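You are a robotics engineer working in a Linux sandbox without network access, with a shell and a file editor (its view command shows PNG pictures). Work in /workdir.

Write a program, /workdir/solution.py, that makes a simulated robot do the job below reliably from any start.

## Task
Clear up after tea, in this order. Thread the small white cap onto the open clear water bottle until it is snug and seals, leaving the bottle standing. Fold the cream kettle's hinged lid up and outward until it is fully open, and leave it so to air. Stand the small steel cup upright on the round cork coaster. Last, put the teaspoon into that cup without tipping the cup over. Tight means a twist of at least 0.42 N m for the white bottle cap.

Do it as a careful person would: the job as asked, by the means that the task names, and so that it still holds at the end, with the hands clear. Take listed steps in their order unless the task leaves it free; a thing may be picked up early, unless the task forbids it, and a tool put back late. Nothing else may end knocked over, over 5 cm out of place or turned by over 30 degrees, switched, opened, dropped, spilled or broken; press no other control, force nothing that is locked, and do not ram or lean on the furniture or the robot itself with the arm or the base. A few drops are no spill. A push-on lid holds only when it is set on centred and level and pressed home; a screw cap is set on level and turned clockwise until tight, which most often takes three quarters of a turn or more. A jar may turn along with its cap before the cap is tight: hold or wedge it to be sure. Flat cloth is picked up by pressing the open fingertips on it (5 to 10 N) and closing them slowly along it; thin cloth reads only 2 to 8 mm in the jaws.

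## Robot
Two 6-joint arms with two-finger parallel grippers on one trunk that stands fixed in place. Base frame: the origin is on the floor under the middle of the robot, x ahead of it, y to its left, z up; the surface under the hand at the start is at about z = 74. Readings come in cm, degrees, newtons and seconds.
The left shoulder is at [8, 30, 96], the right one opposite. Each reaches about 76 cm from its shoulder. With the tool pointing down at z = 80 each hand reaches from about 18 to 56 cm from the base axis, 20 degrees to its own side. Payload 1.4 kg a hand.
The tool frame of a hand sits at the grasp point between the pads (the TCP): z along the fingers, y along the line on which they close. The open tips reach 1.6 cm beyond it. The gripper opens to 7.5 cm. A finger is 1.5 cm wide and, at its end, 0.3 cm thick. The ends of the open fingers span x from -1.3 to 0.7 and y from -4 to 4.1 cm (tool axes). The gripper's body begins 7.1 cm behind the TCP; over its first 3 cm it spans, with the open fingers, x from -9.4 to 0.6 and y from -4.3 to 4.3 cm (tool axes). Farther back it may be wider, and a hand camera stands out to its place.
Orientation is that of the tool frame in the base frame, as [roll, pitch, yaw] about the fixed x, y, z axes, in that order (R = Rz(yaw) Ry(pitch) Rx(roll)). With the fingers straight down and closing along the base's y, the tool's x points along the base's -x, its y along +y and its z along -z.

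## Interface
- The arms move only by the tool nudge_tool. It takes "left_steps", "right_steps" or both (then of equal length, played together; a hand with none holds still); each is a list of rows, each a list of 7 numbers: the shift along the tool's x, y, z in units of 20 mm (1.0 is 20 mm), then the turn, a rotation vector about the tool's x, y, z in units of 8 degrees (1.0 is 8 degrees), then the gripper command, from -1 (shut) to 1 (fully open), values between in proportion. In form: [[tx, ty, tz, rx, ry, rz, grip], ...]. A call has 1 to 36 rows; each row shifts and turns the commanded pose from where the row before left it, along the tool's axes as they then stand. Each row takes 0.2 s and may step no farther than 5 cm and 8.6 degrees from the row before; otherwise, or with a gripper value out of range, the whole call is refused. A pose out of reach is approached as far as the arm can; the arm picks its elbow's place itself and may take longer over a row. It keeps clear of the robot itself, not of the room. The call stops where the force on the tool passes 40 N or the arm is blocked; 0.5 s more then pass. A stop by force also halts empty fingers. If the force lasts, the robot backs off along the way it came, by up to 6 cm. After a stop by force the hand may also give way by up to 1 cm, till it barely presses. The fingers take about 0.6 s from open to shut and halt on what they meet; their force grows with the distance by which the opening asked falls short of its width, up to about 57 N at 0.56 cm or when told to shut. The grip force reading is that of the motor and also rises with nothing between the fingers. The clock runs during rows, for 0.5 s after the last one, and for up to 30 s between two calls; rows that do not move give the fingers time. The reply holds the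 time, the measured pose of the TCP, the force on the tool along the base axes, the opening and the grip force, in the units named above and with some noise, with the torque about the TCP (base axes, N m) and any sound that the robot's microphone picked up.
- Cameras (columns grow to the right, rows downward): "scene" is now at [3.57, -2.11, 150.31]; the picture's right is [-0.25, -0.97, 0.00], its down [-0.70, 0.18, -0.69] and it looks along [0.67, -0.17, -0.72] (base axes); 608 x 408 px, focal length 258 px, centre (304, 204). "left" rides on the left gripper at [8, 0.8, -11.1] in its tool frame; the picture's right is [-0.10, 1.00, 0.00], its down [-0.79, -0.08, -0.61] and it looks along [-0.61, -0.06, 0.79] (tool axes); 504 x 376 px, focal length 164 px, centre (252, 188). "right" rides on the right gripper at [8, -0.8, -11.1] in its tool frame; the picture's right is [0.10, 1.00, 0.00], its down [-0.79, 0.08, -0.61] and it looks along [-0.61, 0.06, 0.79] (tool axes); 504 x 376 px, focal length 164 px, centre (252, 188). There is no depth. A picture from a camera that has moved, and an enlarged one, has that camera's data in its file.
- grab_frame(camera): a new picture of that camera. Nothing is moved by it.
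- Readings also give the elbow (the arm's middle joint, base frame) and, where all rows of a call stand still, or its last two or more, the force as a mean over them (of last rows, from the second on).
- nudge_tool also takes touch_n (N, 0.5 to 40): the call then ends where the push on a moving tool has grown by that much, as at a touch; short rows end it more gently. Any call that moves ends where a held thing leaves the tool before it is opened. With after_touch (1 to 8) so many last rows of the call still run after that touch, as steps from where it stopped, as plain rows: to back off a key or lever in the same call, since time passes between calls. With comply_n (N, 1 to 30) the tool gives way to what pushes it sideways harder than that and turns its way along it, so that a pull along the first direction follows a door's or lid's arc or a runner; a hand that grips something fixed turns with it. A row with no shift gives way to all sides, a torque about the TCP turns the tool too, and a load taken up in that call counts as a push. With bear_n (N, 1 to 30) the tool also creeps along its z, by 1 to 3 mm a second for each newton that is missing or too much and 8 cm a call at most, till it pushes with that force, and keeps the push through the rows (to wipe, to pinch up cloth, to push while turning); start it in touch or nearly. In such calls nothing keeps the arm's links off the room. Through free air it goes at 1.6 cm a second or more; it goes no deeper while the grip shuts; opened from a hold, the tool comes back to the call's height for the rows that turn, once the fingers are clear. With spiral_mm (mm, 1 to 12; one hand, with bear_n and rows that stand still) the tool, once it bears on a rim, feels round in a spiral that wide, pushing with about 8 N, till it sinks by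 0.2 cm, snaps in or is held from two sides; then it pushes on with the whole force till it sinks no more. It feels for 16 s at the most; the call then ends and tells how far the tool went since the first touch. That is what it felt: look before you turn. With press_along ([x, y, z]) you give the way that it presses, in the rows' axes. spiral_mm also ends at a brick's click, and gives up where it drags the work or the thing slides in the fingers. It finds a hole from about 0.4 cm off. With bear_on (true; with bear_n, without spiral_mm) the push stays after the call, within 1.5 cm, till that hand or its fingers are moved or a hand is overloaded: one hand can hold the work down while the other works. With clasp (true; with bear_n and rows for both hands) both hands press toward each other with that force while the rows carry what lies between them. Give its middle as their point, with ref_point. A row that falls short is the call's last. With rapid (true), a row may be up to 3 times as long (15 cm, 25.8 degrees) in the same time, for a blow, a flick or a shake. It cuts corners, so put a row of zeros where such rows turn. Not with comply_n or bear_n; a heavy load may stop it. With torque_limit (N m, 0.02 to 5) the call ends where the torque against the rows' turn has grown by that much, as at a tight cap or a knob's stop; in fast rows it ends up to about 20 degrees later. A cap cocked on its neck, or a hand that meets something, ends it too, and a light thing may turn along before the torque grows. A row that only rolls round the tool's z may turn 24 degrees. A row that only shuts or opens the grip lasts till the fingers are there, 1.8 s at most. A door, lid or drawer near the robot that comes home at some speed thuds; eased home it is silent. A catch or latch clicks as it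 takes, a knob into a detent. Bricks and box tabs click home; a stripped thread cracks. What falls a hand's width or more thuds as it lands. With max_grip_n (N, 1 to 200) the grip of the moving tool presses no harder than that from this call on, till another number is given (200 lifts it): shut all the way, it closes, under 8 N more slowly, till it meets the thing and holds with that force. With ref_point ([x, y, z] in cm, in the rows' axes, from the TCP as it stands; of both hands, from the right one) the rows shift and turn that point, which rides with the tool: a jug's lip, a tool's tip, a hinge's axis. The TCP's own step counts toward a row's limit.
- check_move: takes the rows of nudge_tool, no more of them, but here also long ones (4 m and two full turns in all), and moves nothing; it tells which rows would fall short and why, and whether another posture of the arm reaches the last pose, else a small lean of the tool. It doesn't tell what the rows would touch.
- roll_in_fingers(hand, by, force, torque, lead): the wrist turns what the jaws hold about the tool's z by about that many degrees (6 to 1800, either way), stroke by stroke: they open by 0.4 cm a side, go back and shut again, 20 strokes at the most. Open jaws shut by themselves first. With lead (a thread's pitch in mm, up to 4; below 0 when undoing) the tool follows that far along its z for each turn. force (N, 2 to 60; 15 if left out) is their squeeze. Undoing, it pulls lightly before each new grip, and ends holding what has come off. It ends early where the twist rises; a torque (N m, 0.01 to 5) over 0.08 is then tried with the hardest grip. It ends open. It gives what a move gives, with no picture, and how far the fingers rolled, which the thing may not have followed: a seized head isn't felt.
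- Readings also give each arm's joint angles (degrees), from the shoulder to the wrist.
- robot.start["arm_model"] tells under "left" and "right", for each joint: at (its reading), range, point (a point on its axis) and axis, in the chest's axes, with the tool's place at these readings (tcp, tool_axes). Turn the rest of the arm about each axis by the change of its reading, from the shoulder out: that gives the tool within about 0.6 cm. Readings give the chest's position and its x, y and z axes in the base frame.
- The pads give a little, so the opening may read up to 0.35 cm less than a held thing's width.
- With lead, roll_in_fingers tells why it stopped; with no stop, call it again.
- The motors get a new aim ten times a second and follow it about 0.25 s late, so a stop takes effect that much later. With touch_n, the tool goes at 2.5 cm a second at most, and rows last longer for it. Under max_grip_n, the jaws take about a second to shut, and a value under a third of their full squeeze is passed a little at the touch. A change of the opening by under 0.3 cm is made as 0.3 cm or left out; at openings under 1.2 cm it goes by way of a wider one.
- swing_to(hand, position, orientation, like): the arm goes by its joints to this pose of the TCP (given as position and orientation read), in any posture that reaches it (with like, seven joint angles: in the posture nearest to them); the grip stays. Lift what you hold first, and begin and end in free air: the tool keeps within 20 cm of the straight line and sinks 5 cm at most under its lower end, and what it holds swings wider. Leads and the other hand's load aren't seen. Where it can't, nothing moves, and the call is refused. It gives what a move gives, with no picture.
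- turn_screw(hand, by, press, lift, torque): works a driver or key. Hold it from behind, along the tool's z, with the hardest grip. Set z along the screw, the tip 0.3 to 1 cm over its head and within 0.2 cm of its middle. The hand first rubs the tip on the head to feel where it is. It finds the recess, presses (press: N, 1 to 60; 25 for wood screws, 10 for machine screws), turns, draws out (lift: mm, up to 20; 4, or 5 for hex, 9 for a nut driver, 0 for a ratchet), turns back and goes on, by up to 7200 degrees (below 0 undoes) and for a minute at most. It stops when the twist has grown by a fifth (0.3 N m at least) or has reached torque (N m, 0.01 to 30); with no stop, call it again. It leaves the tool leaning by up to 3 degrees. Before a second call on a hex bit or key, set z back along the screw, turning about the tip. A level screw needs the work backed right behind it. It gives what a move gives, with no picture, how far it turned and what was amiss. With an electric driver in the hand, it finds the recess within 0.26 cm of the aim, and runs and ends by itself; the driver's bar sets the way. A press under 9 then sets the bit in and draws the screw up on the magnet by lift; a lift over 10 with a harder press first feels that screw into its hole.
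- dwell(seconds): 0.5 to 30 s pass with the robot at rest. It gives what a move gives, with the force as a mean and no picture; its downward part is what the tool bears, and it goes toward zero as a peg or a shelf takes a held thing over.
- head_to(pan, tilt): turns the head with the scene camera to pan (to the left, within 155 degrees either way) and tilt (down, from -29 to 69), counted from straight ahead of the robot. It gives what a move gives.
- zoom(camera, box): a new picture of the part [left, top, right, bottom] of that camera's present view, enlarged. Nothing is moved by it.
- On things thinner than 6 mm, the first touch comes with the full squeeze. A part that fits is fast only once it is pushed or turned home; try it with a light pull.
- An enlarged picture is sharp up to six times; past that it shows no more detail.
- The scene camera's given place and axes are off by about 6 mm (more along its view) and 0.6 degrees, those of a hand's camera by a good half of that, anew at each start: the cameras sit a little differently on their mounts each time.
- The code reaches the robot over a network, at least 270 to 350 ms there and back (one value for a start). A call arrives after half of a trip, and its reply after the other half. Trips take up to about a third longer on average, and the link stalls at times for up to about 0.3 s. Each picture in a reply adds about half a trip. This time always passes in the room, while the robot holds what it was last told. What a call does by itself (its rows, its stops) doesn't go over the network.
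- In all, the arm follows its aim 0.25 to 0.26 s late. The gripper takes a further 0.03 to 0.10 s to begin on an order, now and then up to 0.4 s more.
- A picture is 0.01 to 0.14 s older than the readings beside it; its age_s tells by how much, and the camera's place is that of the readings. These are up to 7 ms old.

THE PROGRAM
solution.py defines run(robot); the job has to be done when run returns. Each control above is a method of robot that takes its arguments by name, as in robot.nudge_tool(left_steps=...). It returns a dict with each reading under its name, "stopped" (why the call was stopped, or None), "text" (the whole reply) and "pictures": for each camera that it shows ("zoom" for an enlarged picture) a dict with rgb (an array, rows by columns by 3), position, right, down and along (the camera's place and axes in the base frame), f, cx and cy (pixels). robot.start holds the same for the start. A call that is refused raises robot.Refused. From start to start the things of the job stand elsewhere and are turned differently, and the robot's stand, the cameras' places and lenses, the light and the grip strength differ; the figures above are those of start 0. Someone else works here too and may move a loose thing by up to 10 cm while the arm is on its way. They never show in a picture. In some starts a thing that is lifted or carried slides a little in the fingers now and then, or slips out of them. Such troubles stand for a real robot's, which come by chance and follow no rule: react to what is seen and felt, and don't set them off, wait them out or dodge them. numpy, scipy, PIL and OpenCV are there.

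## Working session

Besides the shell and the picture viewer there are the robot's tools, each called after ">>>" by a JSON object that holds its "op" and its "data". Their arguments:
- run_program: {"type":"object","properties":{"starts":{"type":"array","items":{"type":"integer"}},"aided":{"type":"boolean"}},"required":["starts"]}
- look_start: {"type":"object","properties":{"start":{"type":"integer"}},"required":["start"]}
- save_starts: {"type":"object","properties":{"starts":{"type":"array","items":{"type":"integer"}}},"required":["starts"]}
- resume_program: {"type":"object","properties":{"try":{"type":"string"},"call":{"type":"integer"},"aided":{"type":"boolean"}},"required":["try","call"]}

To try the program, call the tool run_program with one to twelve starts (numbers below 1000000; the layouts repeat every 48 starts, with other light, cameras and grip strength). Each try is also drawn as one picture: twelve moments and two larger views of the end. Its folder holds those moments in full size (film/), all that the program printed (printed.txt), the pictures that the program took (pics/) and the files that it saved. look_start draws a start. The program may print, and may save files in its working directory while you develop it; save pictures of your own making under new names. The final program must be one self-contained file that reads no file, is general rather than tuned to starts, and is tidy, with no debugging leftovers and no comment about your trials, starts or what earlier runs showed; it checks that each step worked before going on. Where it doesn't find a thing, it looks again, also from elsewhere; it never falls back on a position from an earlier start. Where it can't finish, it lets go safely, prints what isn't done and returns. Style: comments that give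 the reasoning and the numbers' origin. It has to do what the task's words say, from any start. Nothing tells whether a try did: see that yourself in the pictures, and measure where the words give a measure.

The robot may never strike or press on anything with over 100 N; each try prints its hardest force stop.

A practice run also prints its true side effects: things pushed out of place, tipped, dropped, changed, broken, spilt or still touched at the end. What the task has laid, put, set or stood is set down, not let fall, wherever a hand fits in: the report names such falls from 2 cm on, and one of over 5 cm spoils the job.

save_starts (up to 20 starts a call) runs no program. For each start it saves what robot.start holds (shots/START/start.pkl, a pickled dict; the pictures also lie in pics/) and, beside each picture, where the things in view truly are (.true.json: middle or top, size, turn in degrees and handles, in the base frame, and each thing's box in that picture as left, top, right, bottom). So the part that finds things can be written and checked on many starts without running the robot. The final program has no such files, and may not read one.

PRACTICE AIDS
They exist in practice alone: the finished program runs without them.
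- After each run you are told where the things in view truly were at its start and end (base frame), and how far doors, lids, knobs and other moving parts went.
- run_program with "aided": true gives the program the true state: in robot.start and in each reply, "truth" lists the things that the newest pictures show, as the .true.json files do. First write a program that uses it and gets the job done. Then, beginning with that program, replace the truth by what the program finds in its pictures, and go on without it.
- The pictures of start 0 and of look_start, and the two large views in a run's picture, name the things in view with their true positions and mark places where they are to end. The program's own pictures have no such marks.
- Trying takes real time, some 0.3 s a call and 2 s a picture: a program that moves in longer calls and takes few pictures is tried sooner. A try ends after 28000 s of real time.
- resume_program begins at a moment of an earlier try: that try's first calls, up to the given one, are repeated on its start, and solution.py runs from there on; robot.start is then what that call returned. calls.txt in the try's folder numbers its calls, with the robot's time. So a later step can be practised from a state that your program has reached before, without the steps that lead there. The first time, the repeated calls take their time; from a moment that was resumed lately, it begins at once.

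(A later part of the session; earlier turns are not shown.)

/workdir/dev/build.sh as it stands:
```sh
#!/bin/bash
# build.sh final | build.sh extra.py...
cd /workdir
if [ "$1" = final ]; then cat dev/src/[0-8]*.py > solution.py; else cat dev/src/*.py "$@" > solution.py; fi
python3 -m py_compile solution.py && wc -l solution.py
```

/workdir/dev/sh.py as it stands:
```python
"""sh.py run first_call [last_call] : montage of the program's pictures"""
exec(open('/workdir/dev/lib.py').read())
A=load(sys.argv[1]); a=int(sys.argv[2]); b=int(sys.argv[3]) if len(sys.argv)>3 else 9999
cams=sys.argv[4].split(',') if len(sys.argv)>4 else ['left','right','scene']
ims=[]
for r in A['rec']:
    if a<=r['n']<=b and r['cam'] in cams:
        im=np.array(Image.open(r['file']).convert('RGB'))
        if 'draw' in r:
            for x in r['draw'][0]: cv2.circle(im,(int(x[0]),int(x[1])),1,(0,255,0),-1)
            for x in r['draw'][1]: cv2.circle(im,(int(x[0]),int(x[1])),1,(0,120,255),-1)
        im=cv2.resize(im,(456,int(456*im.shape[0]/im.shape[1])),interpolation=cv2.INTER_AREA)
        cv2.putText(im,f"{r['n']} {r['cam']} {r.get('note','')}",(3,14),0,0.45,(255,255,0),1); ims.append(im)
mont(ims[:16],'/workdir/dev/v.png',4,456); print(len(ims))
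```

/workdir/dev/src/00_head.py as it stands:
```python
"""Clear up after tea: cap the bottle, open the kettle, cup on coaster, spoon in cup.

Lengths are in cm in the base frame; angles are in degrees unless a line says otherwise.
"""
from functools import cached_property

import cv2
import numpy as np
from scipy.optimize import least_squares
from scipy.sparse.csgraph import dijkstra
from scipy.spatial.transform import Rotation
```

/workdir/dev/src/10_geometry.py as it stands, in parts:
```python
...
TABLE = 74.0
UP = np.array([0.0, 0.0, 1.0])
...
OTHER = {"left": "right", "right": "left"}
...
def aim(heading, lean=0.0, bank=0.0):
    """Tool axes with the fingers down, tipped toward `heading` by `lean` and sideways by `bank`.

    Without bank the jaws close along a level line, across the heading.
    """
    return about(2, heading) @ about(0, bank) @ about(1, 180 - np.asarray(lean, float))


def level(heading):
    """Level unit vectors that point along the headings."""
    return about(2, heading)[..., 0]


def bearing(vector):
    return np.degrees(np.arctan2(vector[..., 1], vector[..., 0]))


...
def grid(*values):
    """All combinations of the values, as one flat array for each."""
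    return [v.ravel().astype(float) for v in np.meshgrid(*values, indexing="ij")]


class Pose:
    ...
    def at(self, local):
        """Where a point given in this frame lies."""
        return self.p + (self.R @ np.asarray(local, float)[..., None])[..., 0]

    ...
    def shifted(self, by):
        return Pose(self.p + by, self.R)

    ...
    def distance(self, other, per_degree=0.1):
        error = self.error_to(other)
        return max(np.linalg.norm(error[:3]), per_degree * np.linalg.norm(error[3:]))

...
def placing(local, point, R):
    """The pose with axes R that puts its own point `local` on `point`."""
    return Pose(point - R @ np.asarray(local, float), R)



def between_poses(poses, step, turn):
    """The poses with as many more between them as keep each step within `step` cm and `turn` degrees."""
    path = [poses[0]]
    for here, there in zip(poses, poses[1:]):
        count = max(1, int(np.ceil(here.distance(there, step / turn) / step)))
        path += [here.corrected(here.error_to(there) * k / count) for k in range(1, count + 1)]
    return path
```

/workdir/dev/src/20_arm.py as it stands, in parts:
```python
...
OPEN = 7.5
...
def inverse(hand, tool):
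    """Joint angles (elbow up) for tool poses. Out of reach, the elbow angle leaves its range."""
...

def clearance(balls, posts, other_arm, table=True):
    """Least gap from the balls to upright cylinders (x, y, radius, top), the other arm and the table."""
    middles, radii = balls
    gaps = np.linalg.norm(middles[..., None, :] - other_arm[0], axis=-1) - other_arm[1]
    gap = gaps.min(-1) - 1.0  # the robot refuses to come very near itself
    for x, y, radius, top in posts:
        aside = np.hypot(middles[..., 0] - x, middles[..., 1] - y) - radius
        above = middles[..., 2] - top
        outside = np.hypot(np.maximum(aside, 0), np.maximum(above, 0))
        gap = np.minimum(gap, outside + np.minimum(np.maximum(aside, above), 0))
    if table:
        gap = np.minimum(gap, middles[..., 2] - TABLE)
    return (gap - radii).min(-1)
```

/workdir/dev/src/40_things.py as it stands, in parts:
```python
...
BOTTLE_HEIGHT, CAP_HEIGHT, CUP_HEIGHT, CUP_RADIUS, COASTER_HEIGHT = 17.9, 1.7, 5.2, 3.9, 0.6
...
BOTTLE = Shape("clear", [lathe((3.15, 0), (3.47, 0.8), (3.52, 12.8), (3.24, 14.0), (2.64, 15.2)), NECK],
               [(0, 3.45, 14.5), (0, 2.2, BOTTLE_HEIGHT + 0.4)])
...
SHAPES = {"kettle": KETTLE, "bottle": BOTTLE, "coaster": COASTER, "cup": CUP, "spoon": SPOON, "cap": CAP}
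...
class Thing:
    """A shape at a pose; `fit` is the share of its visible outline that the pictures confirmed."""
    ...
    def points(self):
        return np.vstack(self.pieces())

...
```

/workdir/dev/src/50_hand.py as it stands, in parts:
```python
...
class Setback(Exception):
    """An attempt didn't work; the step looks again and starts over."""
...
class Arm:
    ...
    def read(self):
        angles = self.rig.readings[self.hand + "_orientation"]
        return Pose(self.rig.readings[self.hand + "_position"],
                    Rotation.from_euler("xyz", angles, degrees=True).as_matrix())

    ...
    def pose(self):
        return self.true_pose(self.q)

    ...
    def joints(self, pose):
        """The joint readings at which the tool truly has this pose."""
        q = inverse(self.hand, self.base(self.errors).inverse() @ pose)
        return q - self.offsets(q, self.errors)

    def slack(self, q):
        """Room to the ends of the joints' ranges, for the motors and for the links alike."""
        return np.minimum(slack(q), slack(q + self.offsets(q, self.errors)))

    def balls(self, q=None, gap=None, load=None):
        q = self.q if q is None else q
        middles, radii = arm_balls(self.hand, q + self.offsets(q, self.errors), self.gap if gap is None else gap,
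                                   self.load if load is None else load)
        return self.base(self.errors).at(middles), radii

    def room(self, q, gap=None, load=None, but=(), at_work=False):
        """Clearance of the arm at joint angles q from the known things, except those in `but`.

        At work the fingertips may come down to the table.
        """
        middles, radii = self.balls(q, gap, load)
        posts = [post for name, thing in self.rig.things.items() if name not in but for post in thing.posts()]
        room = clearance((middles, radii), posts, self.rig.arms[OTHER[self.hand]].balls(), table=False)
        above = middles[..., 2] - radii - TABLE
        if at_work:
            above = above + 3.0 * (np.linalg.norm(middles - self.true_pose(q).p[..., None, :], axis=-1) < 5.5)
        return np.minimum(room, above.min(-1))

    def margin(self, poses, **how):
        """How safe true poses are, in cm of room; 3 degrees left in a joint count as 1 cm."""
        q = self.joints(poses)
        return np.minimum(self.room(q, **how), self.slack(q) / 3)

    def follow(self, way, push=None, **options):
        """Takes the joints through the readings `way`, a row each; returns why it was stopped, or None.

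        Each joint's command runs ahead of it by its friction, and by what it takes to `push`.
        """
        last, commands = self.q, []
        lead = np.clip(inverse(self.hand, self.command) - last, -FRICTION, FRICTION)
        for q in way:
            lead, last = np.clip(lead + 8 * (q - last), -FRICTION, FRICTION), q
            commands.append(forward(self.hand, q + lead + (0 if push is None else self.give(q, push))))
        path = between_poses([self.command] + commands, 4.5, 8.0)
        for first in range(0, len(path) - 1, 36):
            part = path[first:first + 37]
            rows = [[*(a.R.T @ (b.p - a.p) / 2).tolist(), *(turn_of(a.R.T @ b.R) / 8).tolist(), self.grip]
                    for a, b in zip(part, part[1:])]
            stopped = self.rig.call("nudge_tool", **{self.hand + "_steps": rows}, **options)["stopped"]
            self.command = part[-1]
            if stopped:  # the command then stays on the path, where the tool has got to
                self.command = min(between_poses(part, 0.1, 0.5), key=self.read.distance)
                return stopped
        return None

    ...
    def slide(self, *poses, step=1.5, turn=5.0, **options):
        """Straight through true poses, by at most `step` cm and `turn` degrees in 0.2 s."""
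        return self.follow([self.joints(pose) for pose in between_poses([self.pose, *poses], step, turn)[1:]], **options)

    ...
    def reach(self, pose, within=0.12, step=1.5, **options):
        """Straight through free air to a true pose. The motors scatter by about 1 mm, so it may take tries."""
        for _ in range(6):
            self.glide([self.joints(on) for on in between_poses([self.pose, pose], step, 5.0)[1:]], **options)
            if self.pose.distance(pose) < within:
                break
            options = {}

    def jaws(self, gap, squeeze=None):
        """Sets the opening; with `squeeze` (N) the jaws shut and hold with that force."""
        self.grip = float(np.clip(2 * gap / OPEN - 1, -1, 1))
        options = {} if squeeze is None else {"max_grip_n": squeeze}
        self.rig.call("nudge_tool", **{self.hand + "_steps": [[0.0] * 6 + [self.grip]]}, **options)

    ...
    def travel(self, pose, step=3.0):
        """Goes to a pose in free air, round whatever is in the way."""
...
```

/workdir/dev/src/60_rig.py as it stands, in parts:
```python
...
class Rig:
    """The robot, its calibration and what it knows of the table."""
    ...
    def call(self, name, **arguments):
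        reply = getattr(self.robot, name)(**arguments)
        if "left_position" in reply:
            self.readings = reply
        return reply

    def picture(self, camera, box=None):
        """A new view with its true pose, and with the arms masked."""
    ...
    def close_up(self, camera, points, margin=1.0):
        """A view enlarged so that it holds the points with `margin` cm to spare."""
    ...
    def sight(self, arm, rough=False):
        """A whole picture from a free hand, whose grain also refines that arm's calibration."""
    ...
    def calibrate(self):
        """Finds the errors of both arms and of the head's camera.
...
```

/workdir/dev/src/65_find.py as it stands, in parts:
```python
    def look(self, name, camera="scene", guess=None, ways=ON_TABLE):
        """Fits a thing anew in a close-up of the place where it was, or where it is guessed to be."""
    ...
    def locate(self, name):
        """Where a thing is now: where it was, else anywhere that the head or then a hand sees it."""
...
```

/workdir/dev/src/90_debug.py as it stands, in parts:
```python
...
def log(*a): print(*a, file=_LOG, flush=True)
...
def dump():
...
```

View /workdir/dev/v.png

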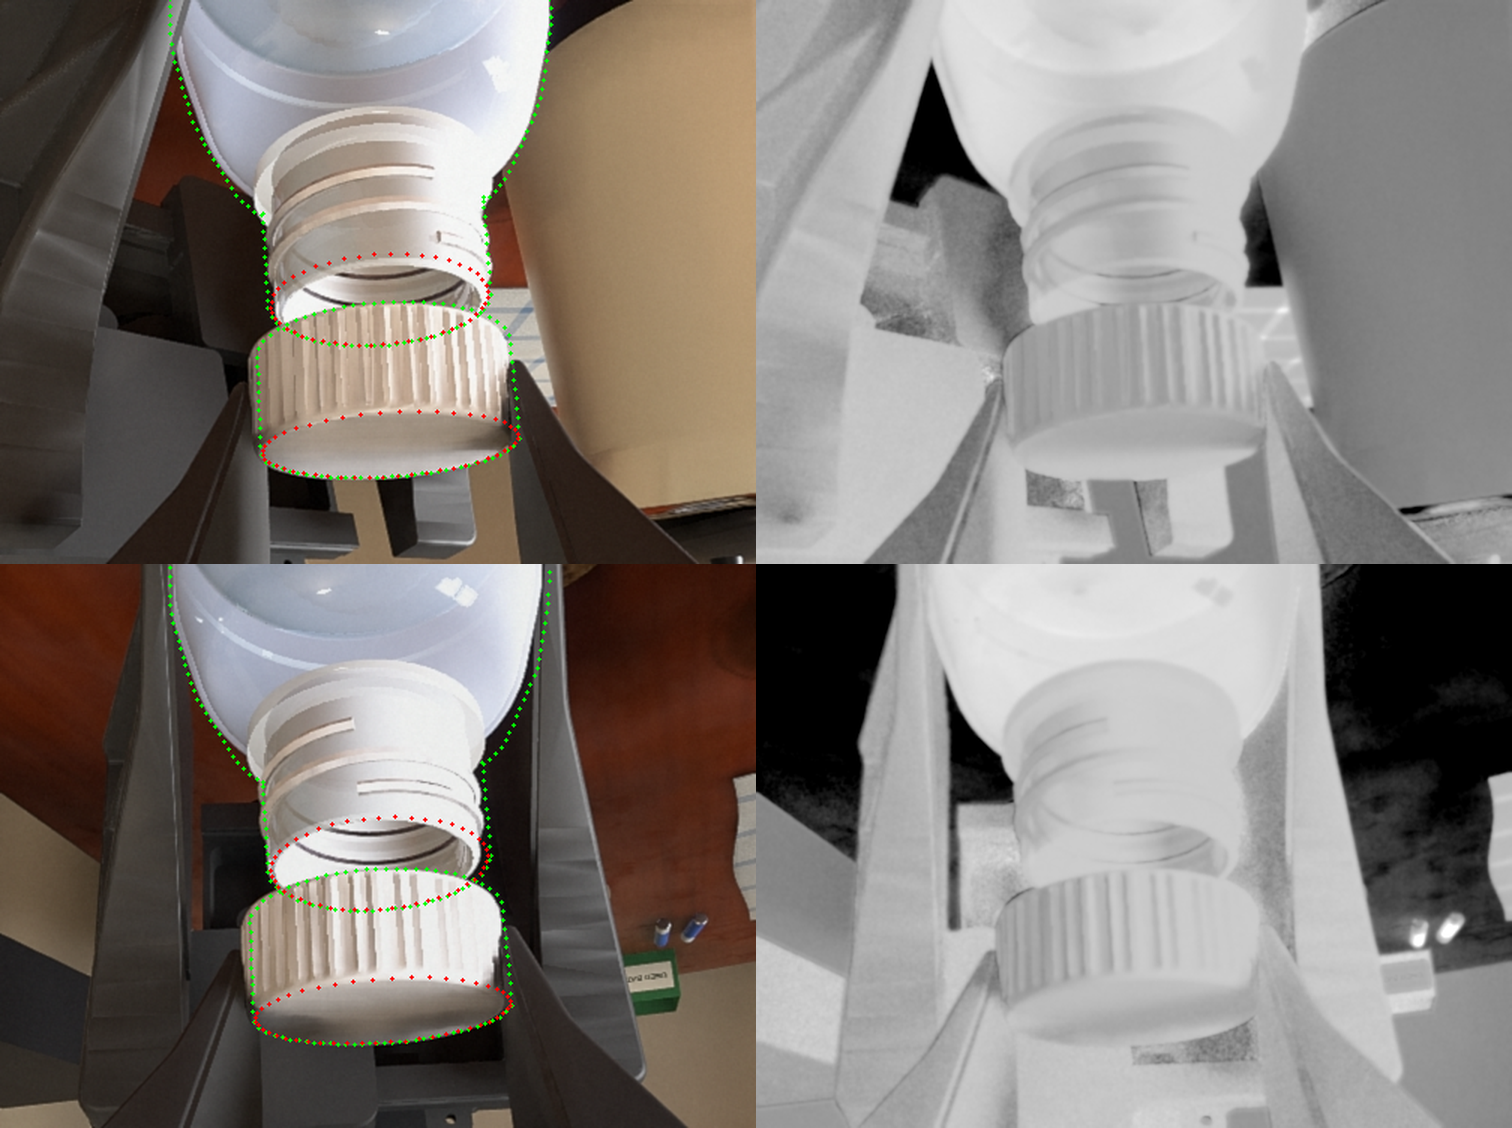

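```bash
cd /workdir && python3 - <<'E'
p='/workdir/dev/src/50_hand.py'; s=open(p).read()
s=s.replace('''                self.command = min(between_poses(part, 0.1, 0.5), key=self.read.distance)
''','''                nearest = min(between_poses(part, 0.1, 0.5), key=self.read.distance)
                self.command = nearest if self.read.distance(nearest) < 0.9 else self.read
''')
s=s.replace("def room(self, q, gap=None, load=None, but=(), at_work=False):","def room(self, q, gap=None, load=None, but=(), at_work=False, other_arm=None):")
s=s.replace("posts, self.rig.arms[OTHER[self.hand]].balls(), table=False)","posts, other_arm or self.rig.arms[OTHER[self.hand]].balls())")
s=s.replace('''in cm of room; 3 degrees left in a joint count as 1 cm."""''','''in cm of room; past 2 degrees left in a joint, 2 more count as 1 cm."""''').replace("self.slack(q) / 3)","self.slack(q) / 2 - 1)")
open(p,'w').write(s)
p='/workdir/dev/src/20_arm.py'; s=open(p).read()
s=s.replace("def clearance(balls, posts, other_arm, table=True):","def clearance(balls, posts, other_arm):").replace("(x, y, radius, top), the other arm and the table.","(x, y, radius, top) and to the other arm.")
s=s.replace('''    if table:
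        gap = np.minimum(gap, middles[..., 2] - TABLE)
''','')
s=s.replace('''    gaps = np.linalg.norm(middles[..., None, :] - other_arm[0], axis=-1) - other_arm[1]
''','''    gaps = cdist(middles.reshape(-1, 3), other_arm[0]).reshape(*middles.shape[:-1], -1) - other_arm[1]
''')
open(p,'w').write(s)
p='/workdir/dev/src/00_head.py'; s=open(p).read()
s=s.replace("from scipy.spatial.transform","from scipy.spatial.distance import cdist\nfrom scipy.spatial.transform"); open(p,'w').write(s)
E
cat > dev/src/70_bottle.py <<'E'


# ---------------------------------------------------------------------------- step 1: the cap

TIP = np.array([-0.3, 0.0, 1.1])  # the middle of the pads' last centimetre, in tool axes


def best_of(margin, cost, what, least=0.3):
    """The candidate with the best trade of margin (up to 2 cm) against cost."""
    score = np.where(margin > least, np.minimum(margin, 2.0) - cost, -np.inf)
    if not np.isfinite(score.max()):
        raise Setback(f"no safe way to {what}")
    return score.argmax()


def pinch(point, heading, lean):
    """The pose whose fingers straddle `point` and reach down to its height, no lower."""
    angle = np.radians(lean)
    above = 0.5 * np.cos(angle) + 1.0 * np.abs(np.sin(angle))  # from TIP to the ends' lowest corner
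    return placing(TIP, point + np.asarray(above)[..., None] * UP, aim(heading, lean))


CAP_LEANS = np.arange(0, 56, 5.0)
CAP_GAP = 5.6  # the jaws' opening when they pass round the cap


def plan_sweeps(rig, holder=None):
    """For each of CAP_LEANS, the first and last heading of the left hand's widest sweep round the neck."""
    headings = np.arange(120, -150, -5.0)
    lean, heading = grid(CAP_LEANS, headings)
    poses = pinch(rig.things["bottle"].p + (BOTTLE_HEIGHT - 1.4) * UP, heading, lean)
    margins = [rig.arms["left"].margin(poses.shifted(up * UP), gap=CAP_GAP, but=["bottle", "cap"], other_arm=holder)
               for up in (0, 3.5)]
    sweeps = np.zeros((len(CAP_LEANS), 2))
    for k, free in enumerate((np.minimum(*margins) > 0.5).reshape(len(CAP_LEANS), -1)):
        runs = np.flatnonzero(np.diff(np.r_[0, free, 0])).reshape(-1, 2)
        if len(runs):
            first, end = runs[np.diff(runs).argmax()]
            spare = max(0, end - first - 25) // 2  # 120 degrees are enough
            sweeps[k] = headings[first + spare], headings[end - 1 - spare]
    return sweeps


def plan_cap_grips(rig, holder=None):
    """Grips on the cap, with their margins, costs and leans. The lean stays till the cap is on, to keep it level."""
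    sweeps = plan_sweeps(rig, holder)
    heading, lean = grid(range(-120, 121, 10), CAP_LEANS)
    sweep = np.resize(sweeps[:, 0] - sweeps[:, 1], len(lean))
    grips = pinch(rig.things["cap"].p + 0.2 * UP, heading, lean)
    margin = np.minimum(*(rig.arms["left"].margin(grips.shifted(up * UP), gap=6.5, but=["cap"], at_work=True,
                                                  other_arm=holder) for up in (0, 6)))
    return grips, margin * (sweep >= 25), 0.015 * lean + 100 / np.maximum(sweep, 1) + 0.002 * np.abs(heading), lean


def plan_hold(rig):
    """The right hand's grip on the bottle that leaves the left one the most room.

    The hand lies nearly level: steeper, its body would meet the bottle. Its camera then hangs
    below it, which keeps the grip high, just under the bottle's shoulder.
    """
    arm = rig.arms["right"]
    heading, lean, spare = grid(range(-10, 130, 8), (79, 85, 91), (1.0, 1.8))
    height = 10.7 * np.sin(np.radians(lean)) - 11.9 * np.cos(np.radians(lean)) + spare
    grips = placing([-0.3, 0, 0.7], rig.things["bottle"].p + height[:, None] * UP, aim(heading, lean))
    margin = np.minimum.reduce([arm.margin(grips.shifted(-back * level(heading)), gap=OPEN, but=but)
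                                for back, but in ((0, ["bottle"]), (3.5, ["bottle"]), (7, []))])
    cost = np.full(len(margin), np.inf)
    for k in np.flatnonzero(margin > 0.3):
        _, cap_margin, cap_cost, _ = plan_cap_grips(rig, arm.balls(arm.joints(grips[k]), gap=6.7))
        cost[k] = np.where(cap_margin > 0.3, cap_cost - np.minimum(cap_margin, 2), np.inf).min()
    k = best_of(np.minimum(margin, 1.2), cost, "hold the bottle")
    log("hold", heading[k], lean[k], height[k].round(1), margin[k].round(2), cost[k].round(2))
    return grips[k], level(heading[k])


def hold_bottle(rig):
    """Takes the bottle by its body where it stands, so that it can't turn with the cap."""
    arm = rig.arms["right"]
    bottle = rig.locate("bottle")
    grip, ahead = plan_hold(rig)
    arm.jaws(OPEN)
    arm.travel(grip.shifted(-7 * ahead))
    now = rig.locate("bottle")
    grip = grip.shifted(now.p - bottle.p)
    arm.reach(grip.shifted(-3.5 * ahead))
    arm.reach(grip, step=0.6, within=0.2)
    arm.jaws(0, squeeze=20)
    now = rig.look("bottle")
    log("held", bottle.p, now.p, now.fit, now.shown, arm.gap)
    rig.things["bottle"] = now


def take_cap(rig):
    arm = rig.arms["left"]
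    cap = rig.locate("cap")
    grips, margin, cost, lean = plan_cap_grips(rig)
    k = best_of(margin, cost, "take the cap")
    log("cap", lean[k], margin[k], cost[k])
    arm.jaws(6.5)
    arm.travel(grips[k].shifted(6 * UP))
    rig.sight(arm)
    now = rig.look("cap", "left")
    log("cap seen", cap.p, now.p, now.fit, now.shown)
    grip = grips[k].shifted(now.p - cap.p)
    arm.reach(grip.shifted(2.2 * UP), within=0.2)
    arm.reach(grip, step=0.6)
    arm.jaws(0, squeeze=20)
    held = arm.pose.inverse() @ now.pose
    arm.slide(arm.pose.shifted(4 * UP))
    del rig.things["cap"]
    return held, lean[k]
E
cat > dev/e5.py <<'E'
def tr(*names): return ' '.join(f"{n}:{_TRUTH[n]['centre']} y{_TRUTH[n]['yaw']} t{_TRUTH[n]['tilt']}" for n in names if n in _TRUTH)
def run(robot):
    rig=Rig(robot)
    try:
        rig.calibrate()
        for n in SHAPES: t=rig.locate(n)
        hold_bottle(rig)
        held,lean=take_cap(rig)
        arm=rig.arms['left']; b=rig.things['bottle']
        first,last=plan_sweeps(rig)[int(lean/5)]; log('sweep',first,last,'held',held.p)
        over=placing(held.p,b.p+(BOTTLE_HEIGHT+0.5)*UP,aim(first,lean))
        arm.load=np.array([[*held.at([0,0,0.8]),2.3]])
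        arm.travel(over.shifted(2.5*UP)); arm.reach(over,within=0.1)
        pts=Thing(BOTTLE,b.pose).points(); pts=pts[pts[:,2]>88]; pts=np.vstack([pts,pts+2*UP])
        def see(t): rig.close_up('left',pts,0.5); log('>>',t,(arm.pose@held).p-b.p,tr('white bottle cap','water bottle'))
        see('over')
        z=BOTTLE_HEIGHT-1.5
        arm.slide(over.shifted(-2*UP),step=0.3); see('down')
        z=(arm.pose@held).p[2]-74
        for k in range(9):
            c=b.p+(z-0.1)*UP
            why=arm.slide(*[placing(held.p,c,aim(a,lean)) for a in np.arange(first-3,last-1,-3)],turn=8,push=[0,0,-3,0,0,0],torque_limit=0.5)
            r=rig.call('dwell',seconds=0.6); log('stroke',k,why,bearing(np.cross(arm.pose.R[:,1],UP)),r['left_force'],r['left_ft_torque'],r['right_force'],r['right_ft_torque'])
            see('stroke'); z=(arm.pose@held).p[2]-74; h=bearing(np.cross(arm.pose.R[:,1],UP))
            arm.slide(arm.pose)
            arm.jaws(CAP_GAP); see('open')
            if why: break
            c=b.p+z*UP
            arm.slide(*[placing(held.p,c,aim(a,lean)) for a in np.linspace(h,first,int((first-h)/6)+2)[1:]],turn=8); arm.reach(placing(held.p,c,aim(first,lean)))
            arm.jaws(0,squeeze=25)
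        arm.jaws(6.5); arm.load=None; arm.slide(arm.pose.shifted(5*UP)); r=rig.arms['right']; r.jaws(OPEN); r.slide(r.pose.shifted(-7*r.pose.R[:,2]))
        rig.close_up('scene',pts,4)
    finally: dump()
E
dev/build.sh dev/e5.py
```

```text
1112 solution.py
```

>>> {"op": "run_program", "data": {"starts": [0], "aided": true}}

```text
start 0: the program ran to its end; ended at 242 s after 134 calls; force stops 0; side effects: none; picture: runs/014_start0/film.png
truly, at the start (base frame, cm): water bottle middle [45.2, 2.3, 82.9], turned 82.0 degrees; kettle lid middle [65.2, -9.9, 93.9], turned to -0.0 degrees (shut 0.0, open 82.0); steel cup middle [46.9, -33.3, 76.6], turned 36.0 degrees; coaster middle [47.6, -8.7, 74.3], turned 169.0 degrees; teaspoon middle [36.5, -13.0, 74.7], turned 81.0 degrees; white bottle cap middle [54.9, 16.0, 74.8], turned -180.0 degrees; wipe pack lid middle [69.5, 36.5, 79.0], turned to -0.0 degrees (shut 0.0, open 150.0); wet wipe pack middle [69.5, 36.5, 76.6], turned 112.0 degrees; battery middle [55.5, -56.0, 74.5], turned 90.0 degrees; battery middle [58.0, -56.0, 74.5], turned -100.0 degrees; kettle switch middle [70.4, -19.7, 76.2], turned to -0.0 degrees (shut 0.0, open 14.0); kettle middle [68.0, -10.0, 83.8], turned 0.0 degrees; drying cloth middle [72.9, -42.2, 74.1], its own corners [[83.5, -26.3, 74.2], [57.9, -31.3, 74.5], [62.7, -57.2, 74.1], [88.2, -52.1, 74.3]], 100% lying open; used battery box middle [53.0, -65.5, 76.2], turned -180.0 degrees
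truly, at the end (base frame, cm): water bottle middle [45.7, 2.9, 82.9], turned 67.0 degrees; kettle lid middle [65.2, -9.9, 93.9], turned to -0.0 degrees (shut 0.0, open 82.0); steel cup middle [46.9, -33.3, 76.6], turned 36.0 degrees; coaster middle [47.6, -8.7, 74.3], turned 169.0 degrees; teaspoon middle [36.5, -13.0, 74.7], turned 81.0 degrees; white bottle cap middle [45.7, 2.9, 91.3], turned 60.0 degrees; kettle middle [68.0, -10.0, 83.8], turned 0.0 degrees; kettle switch middle [70.4, -19.7, 76.2], turned to -0.0 degrees (shut 0.0, open 14.0); toothpick tray middle [84.0, -23.5, 74.4], turned -160.0 degrees; wipe pack lid middle [69.5, 36.5, 79.0], turned to -0.0 degrees (shut 0.0, open 150.0)
truly, parts that move: kettle lid turns from 0 (shut) to 82 (open) degrees: -0 at the start, -0 to -0 on the way, -0 at the end; wipe pack lid turns from 0 (shut) to 150 (open) degrees: -0 at the start, -0 to -0 on the way, -0 at the end; kettle switch turns from 0 (shut) to 14 (open) degrees: -0 at the start, -0 to -0 on the way, -0 at the end
```

```bash
cd /workdir && sed -n '/^hold/,$p' runs/014_start0/log.txt | grep -E "^[a-z>]|stopped|grip_n" | cut -c1-330; python3 dev/sh.py 014_start0 75 140
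```

```text
hold 94.0 85.0 11.4 0.95 -0.62
  #56 97.5 r n=1 [46.04  1.54 85.21] F [-2.1, -1.3, 2.8] T [-0.04, 0.02, 0.04] g 6.69 16.2 {'max_grip_n': 20} 
held [46.14  2.19 74.  ] [46.29  2.23 74.  ] 0.9557522123893806 0.7902097902097902 6.69
cap 25.0 3.5583156766990243 1.4276315789473684
cap seen [56.01 15.91 74.  ] [55.98 15.89 74.  ] 1.0 1.0
  #67 113.5 l n=1 [55.19 15.89 75.7 ] F [-7.5, 2.7, 1.7] T [-0.06, -0.04, -0.03] g 4.2 16.3 {'max_grip_n': 20} 
sweep -5.0 -95.0 held [-0.   -0.01  1.87]
>> over [-0.02  0.09 18.43] white bottle cap:[45.4, 2.2, 93.2] y175.0 t0 water bottle:[45.3, 2.4, 83.0] y82.0 t1
>> down [ 0.15 -0.17 17.94] white bottle cap:[45.5, 2.1, 92.8] y175.0 t1 water bottle:[45.3, 2.4, 83.0] y82.0 t1
stroke 0 None -94.87365038964609 [-7.0, 2.5, -1.2] [0.09, -0.27, 0.07] [-1.2, -0.5, 1.7] [0.02, 0.14, 0.02]
>> stroke [ 0.02  0.44 16.96] white bottle cap:[45.4, 2.4, 91.8] y85.0 t1 water bottle:[45.3, 2.5, 83.0] y82.0 t1
>> open [ 0.01  0.41 16.96] white bottle cap:[45.4, 2.4, 91.8] y85.0 t1 water bottle:[45.3, 2.5, 83.0] y82.0 t1
  #85 146.1 l n=1 [45.51  2.55 92.64] F [-4.4, 3.4, 0.7] T [-0.02, -0.09, 0.07] g 4.26 22.4 {'max_grip_n': 25} 
stroke 1 None -94.30826257795918 [-4.2, 2.9, 1.1] [-0.05, 0.22, 0.03] [-1.6, -1.5, 1.5] [-0.09, -0.11, -0.05]
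>> stroke [-0.3   0.22 16.8 ] white bottle cap:[45.2, 2.5, 91.6] y-4.0 t0 water bottle:[45.2, 2.5, 83.0] y82.0 t0
>> open [-0.32  0.28 16.61] white bottle cap:[45.2, 2.5, 91.6] y-3.0 t0 water bottle:[45.2, 2.5, 83.0] y82.0 t0
  #94 164.6 l n=1 [45.45  2.5  92.44] F [-0.2, -0.3, 1.6] T [-0.02, 0.03, 0.01] g 4.2 21.3 {'max_grip_n': 25} 
stroke 2 None -94.75245874917313 [-3.6, 0.9, 1.6] [0.12, -0.29, 0.03] [-0.9, -0.3, 0.9] [0.06, 0.22, 0.1]
>> stroke [-0.    0.24 16.61] white bottle cap:[45.4, 2.4, 91.5] y-93.0 t1 water bottle:[45.3, 2.5, 83.0] y82.0 t0
>> open [-0.06  0.21 16.47] white bottle cap:[45.4, 2.4, 91.6] y-93.0 t1 water bottle:[45.3, 2.5, 83.0] y82.0 t1
  #105 185.2 l n=1 [45.35  2.47 92.33] F [0.5, 0.3, 0.4] T [-0.1, 0.01, -0.03] g 4.26 21.9 {'max_grip_n': 25} 
stroke 3 None -94.88834156117441 [1.6, -1.5, 5.3] [0.1, -0.26, 0.05] [-0.4, -0.3, 1.4] [0.04, 0.16, 0.05]
>> stroke [ 0.16  0.25 16.5 ] white bottle cap:[45.5, 2.3, 91.5] y177.0 t1 water bottle:[45.4, 2.4, 83.0] y81.0 t1
>> open [ 0.17  0.21 16.44] white bottle cap:[45.5, 2.3, 91.5] y177.0 t1 water bottle:[45.4, 2.4, 83.0] y81.0 t1
  #114 206.4 l n=1 [45.45  2.49 92.17] F [-1.8, 2.8, -0.1] T [-0.07, -0.11, 0.01] g 4.2 21.2 {'max_grip_n': 25} 
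stroke 4 None -93.98684130848827 [-5.1, 2.5, 0.8] [-0.04, -0.06, 0.13] [-1.1, -1.5, 1.0] [-0.03, 0.03, -0.02]
>> stroke [-0.06  0.3  16.32] white bottle cap:[45.3, 2.4, 91.3] y88.0 t0 water bottle:[45.3, 2.4, 83.0] y82.0 t0
>> open [ 0.02  0.22 16.32] white bottle cap:[45.3, 2.4, 91.3] y88.0 t0 water bottle:[45.3, 2.5, 83.0] y82.0 t0
  #123 224.9 l n=1 [45.4   2.52 91.99] F [0.7, -1.2, 2.0] T [0.0, -0.02, -0.01] g 4.23 22.1 {'max_grip_n': 25} 
  #124 229.8 l n=30 [46.08  3.28 92.02] F [0.6, -0.4, 0.3] T [0.04, -0.16, -0.08] g 4.23 21.9 {'torque_limit': 0.5} stopped in row 12 (left hand): the torque grew by the amount asked; the commanded pose is now the measured one
stroke 5 stopped in row 12 (left hand): the torque grew by the amount asked; the commanded pose is now the measured one -33.46671676874046 [-0.3, 1.1, 0.3] [0.1, -0.16, 0.02] [-0.2, 0.4, 0.7] [-0.05, 0.06, -0.01]
>> stroke [ 0.48  0.64 16.33] white bottle cap:[45.9, 2.8, 91.3] y60.0 t1 water bottle:[45.8, 2.9, 83.0] y67.0 t1
>> open [ 0.49  0.63 16.34] white bottle cap:[45.9, 2.9, 91.3] y60.0 t1 water bottle:[45.8, 2.9, 83.0] y67.0 t1
14
```

View /workdir/dev/v.png

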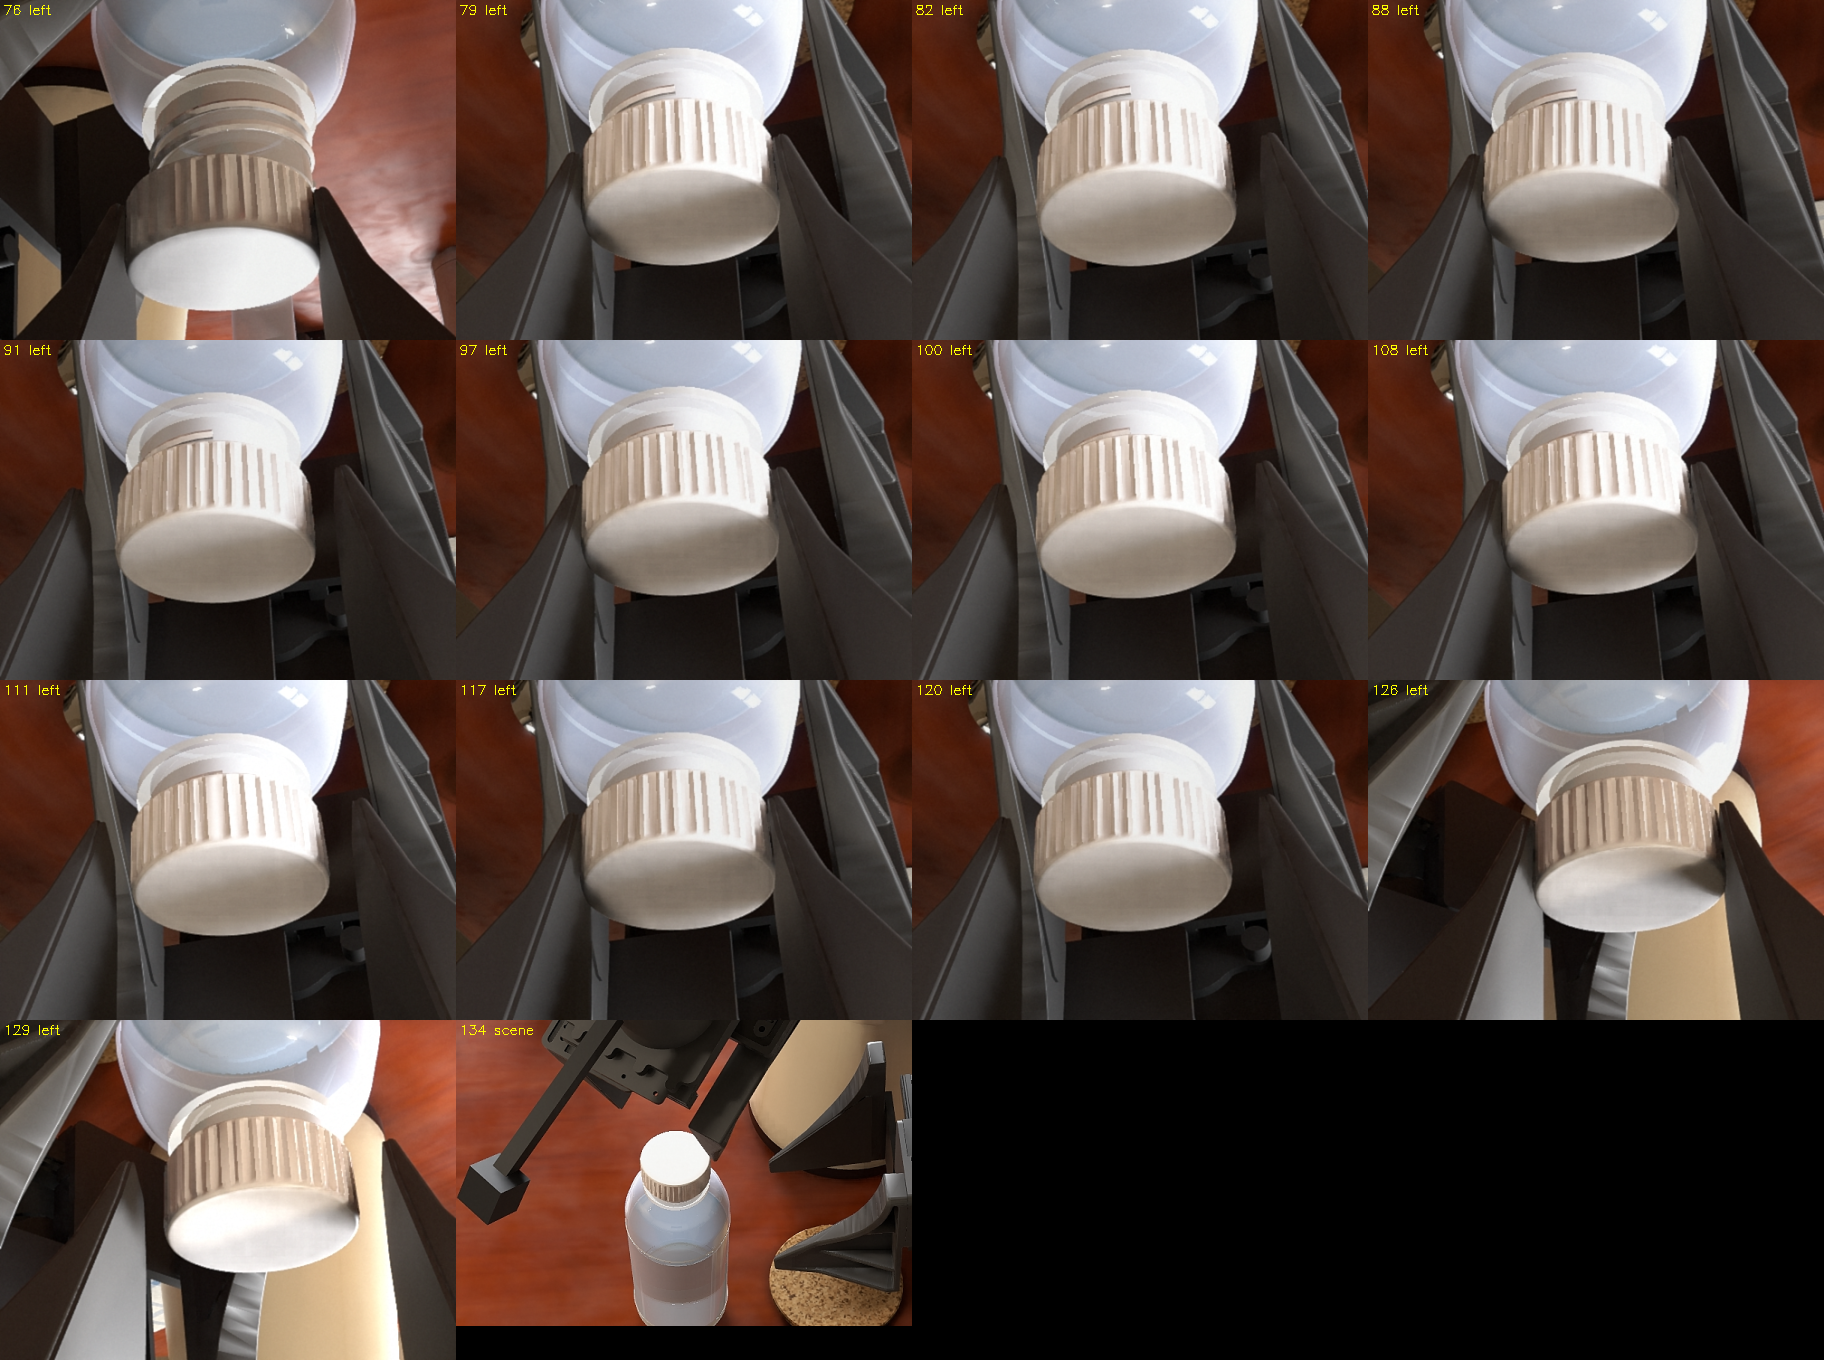

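```bash
cd /workdir && python3 - <<'E'
s=open('dev/e5.py').read()
s=s.replace("        hold_bottle(rig)\n","        hold_bottle(rig); rig.arms['right'].jaws(0,squeeze=40)\n")
s=s.replace("torque_limit=0.5)","torque_limit=0.25)").replace("squeeze=25)","squeeze=45)").replace("see('open')","pass")
s=s.replace("            arm.slide(arm.pose)\n","""            if why:
                c=(arm.pose@held).p
                for a in np.arange(2,50,2.5):
                    if h-a<last-12: break
                    w=arm.slide(placing(held.p,c,aim(h-a,lean))); r=rig.call('dwell',seconds=0.6)
                    rig.picture('left')
                    log('wind',a,round(h-bearing(np.cross(arm.pose.R[:,1],UP)),1),'R',round(bearing(rig.arms['right'].pose.R[:,2]),1),r['left_ft_torque'][2],r['right_ft_torque'][2],tr('white bottle cap','water bottle'),w,[l for l in r['text'].split('\\n') if 'sound' in l or 'heard' in l])
            arm.slide(arm.pose)
""")
open('dev/e8.py','w').write(s)
E
dev/build.sh dev/e8.py
```

```text
1119 solution.py
```

>>> {"op": "run_program", "data": {"starts": [0,11], "aided": true}}

```text
start 0: the program ran to its end; ended at 330 s after 202 calls; force stops 0; side effects: none; picture: runs/015_start0/film.png
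truly, at the start (base frame, cm): water bottle middle [45.2, 2.3, 82.9], turned 82.0 degrees; kettle lid middle [65.2, -9.9, 93.9], turned to -0.0 degrees (shut 0.0, open 82.0); steel cup middle [46.9, -33.3, 76.6], turned 36.0 degrees; coaster middle [47.6, -8.7, 74.3], turned 169.0 degrees; teaspoon middle [36.5, -13.0, 74.7], turned 81.0 degrees; white bottle cap middle [54.9, 16.0, 74.8], turned -180.0 degrees; wipe pack lid middle [69.5, 36.5, 79.0], turned to -0.0 degrees (shut 0.0, open 150.0); wet wipe pack middle [69.5, 36.5, 76.6], turned 112.0 degrees; battery middle [55.5, -56.0, 74.5], turned 90.0 degrees; battery middle [58.0, -56.0, 74.5], turned -100.0 degrees; kettle switch middle [70.4, -19.7, 76.2], turned to -0.0 degrees (shut 0.0, open 14.0); kettle middle [68.0, -10.0, 83.8], turned 0.0 degrees; drying cloth middle [72.9, -42.2, 74.1], its own corners [[83.5, -26.3, 74.2], [57.9, -31.3, 74.5], [62.7, -57.2, 74.1], [88.2, -52.1, 74.3]], 100% lying open; used battery box middle [53.0, -65.5, 76.2], turned -180.0 degrees
truly, at the end (base frame, cm): water bottle middle [46.6, 1.9, 82.9], turned 51.0 degrees; kettle lid middle [65.2, -9.9, 93.9], turned to -0.0 degrees (shut 0.0, open 82.0); steel cup middle [46.9, -33.3, 76.6], turned 36.0 degrees; coaster middle [47.6, -8.7, 74.3], turned 169.0 degrees; teaspoon middle [36.5, -13.0, 74.7], turned 81.0 degrees; white bottle cap middle [46.6, 1.9, 91.3], turned -10.0 degrees; kettle middle [68.0, -10.0, 83.8], turned 0.0 degrees; kettle switch middle [70.4, -19.7, 76.2], turned to -0.0 degrees (shut 0.0, open 14.0); toothpick tray middle [84.0, -23.5, 74.4], turned -160.0 degrees; blue bottle cap middle [90.4, -1.1, 89.8], turned 180.0 degrees; frosted bottle middle [90.4, -1.1, 82.1], turned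 -180.0 degrees; wipe pack lid middle [69.5, 36.5, 79.0], turned to -0.0 degrees (shut 0.0, open 150.0)
truly, parts that move: kettle lid turns from 0 (shut) to 82 (open) degrees: -0 at the start, -0 to -0 on the way, -0 at the end; wipe pack lid turns from 0 (shut) to 150 (open) degrees: -0 at the start, -0 to -0 on the way, -0 at the end; kettle switch turns from 0 (shut) to 14 (open) degrees: -0 at the start, -0 to -0 on the way, -0 at the end

start 11: the program ran to its end; ended at 303 s after 186 calls; force stops 0; side effects: none; picture: runs/015_start11/film.png
truly, at the start (base frame, cm): water bottle middle [40.5, 18.6, 82.9], turned 3.0 degrees; kettle lid middle [61.3, -7.0, 93.9], turned to -0.0 degrees (shut 0.0, open 82.0); steel cup middle [42.8, -36.4, 76.6], turned -60.0 degrees; coaster middle [42.3, -3.1, 74.3], turned -88.0 degrees; teaspoon middle [30.8, -2.0, 74.7], turned 69.0 degrees; white bottle cap middle [51.0, 18.9, 74.8], turned -180.0 degrees; kettle switch middle [66.5, -16.8, 76.2], turned to -0.0 degrees (shut 0.0, open 14.0); kettle middle [64.1, -7.1, 83.8], turned 0.0 degrees; wipe pack lid middle [74.5, 31.5, 79.0], turned to -0.0 degrees (shut 0.0, open 150.0); wet wipe pack middle [74.5, 31.5, 76.6], turned 112.0 degrees; battery middle [60.5, -61.0, 74.5], turned 90.0 degrees; battery middle [63.0, -61.0, 74.5], turned -100.0 degrees; drying cloth middle [77.9, -47.2, 74.1], its own corners [[88.5, -31.3, 74.2], [62.9, -36.3, 74.5], [67.7, -62.2, 74.1], [93.2, -57.1, 74.3]], 100% lying open
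truly, at the end (base frame, cm): water bottle middle [41.8, 17.9, 82.9], turned 19.0 degrees; kettle lid middle [61.3, -7.0, 93.9], turned to -0.0 degrees (shut 0.0, open 82.0); steel cup middle [42.8, -36.4, 76.6], turned -60.0 degrees; coaster middle [42.3, -3.1, 74.3], turned -88.0 degrees; teaspoon middle [30.8, -2.0, 74.7], turned 69.0 degrees; white bottle cap middle [41.8, 17.9, 91.3], turned 67.0 degrees; kettle middle [64.1, -7.1, 83.8], turned 0.0 degrees; wipe pack lid middle [74.5, 31.5, 79.0], turned to -0.0 degrees (shut 0.0, open 150.0); wet wipe pack middle [74.5, 31.5, 76.6], turned 112.0 degrees
truly, parts that move: kettle lid turns from 0 (shut) to 82 (open) degrees: -0 at the start, -0 to -0 on the way, -0 at the end; kettle switch turns from 0 (shut) to 14 (open) degrees: -0 at the start, -0 to -0 on the way, -0 at the end; wipe pack lid turns from 0 (shut) to 150 (open) degrees: -0 at the start, -0 to -0 on the way, -0 at the end
```

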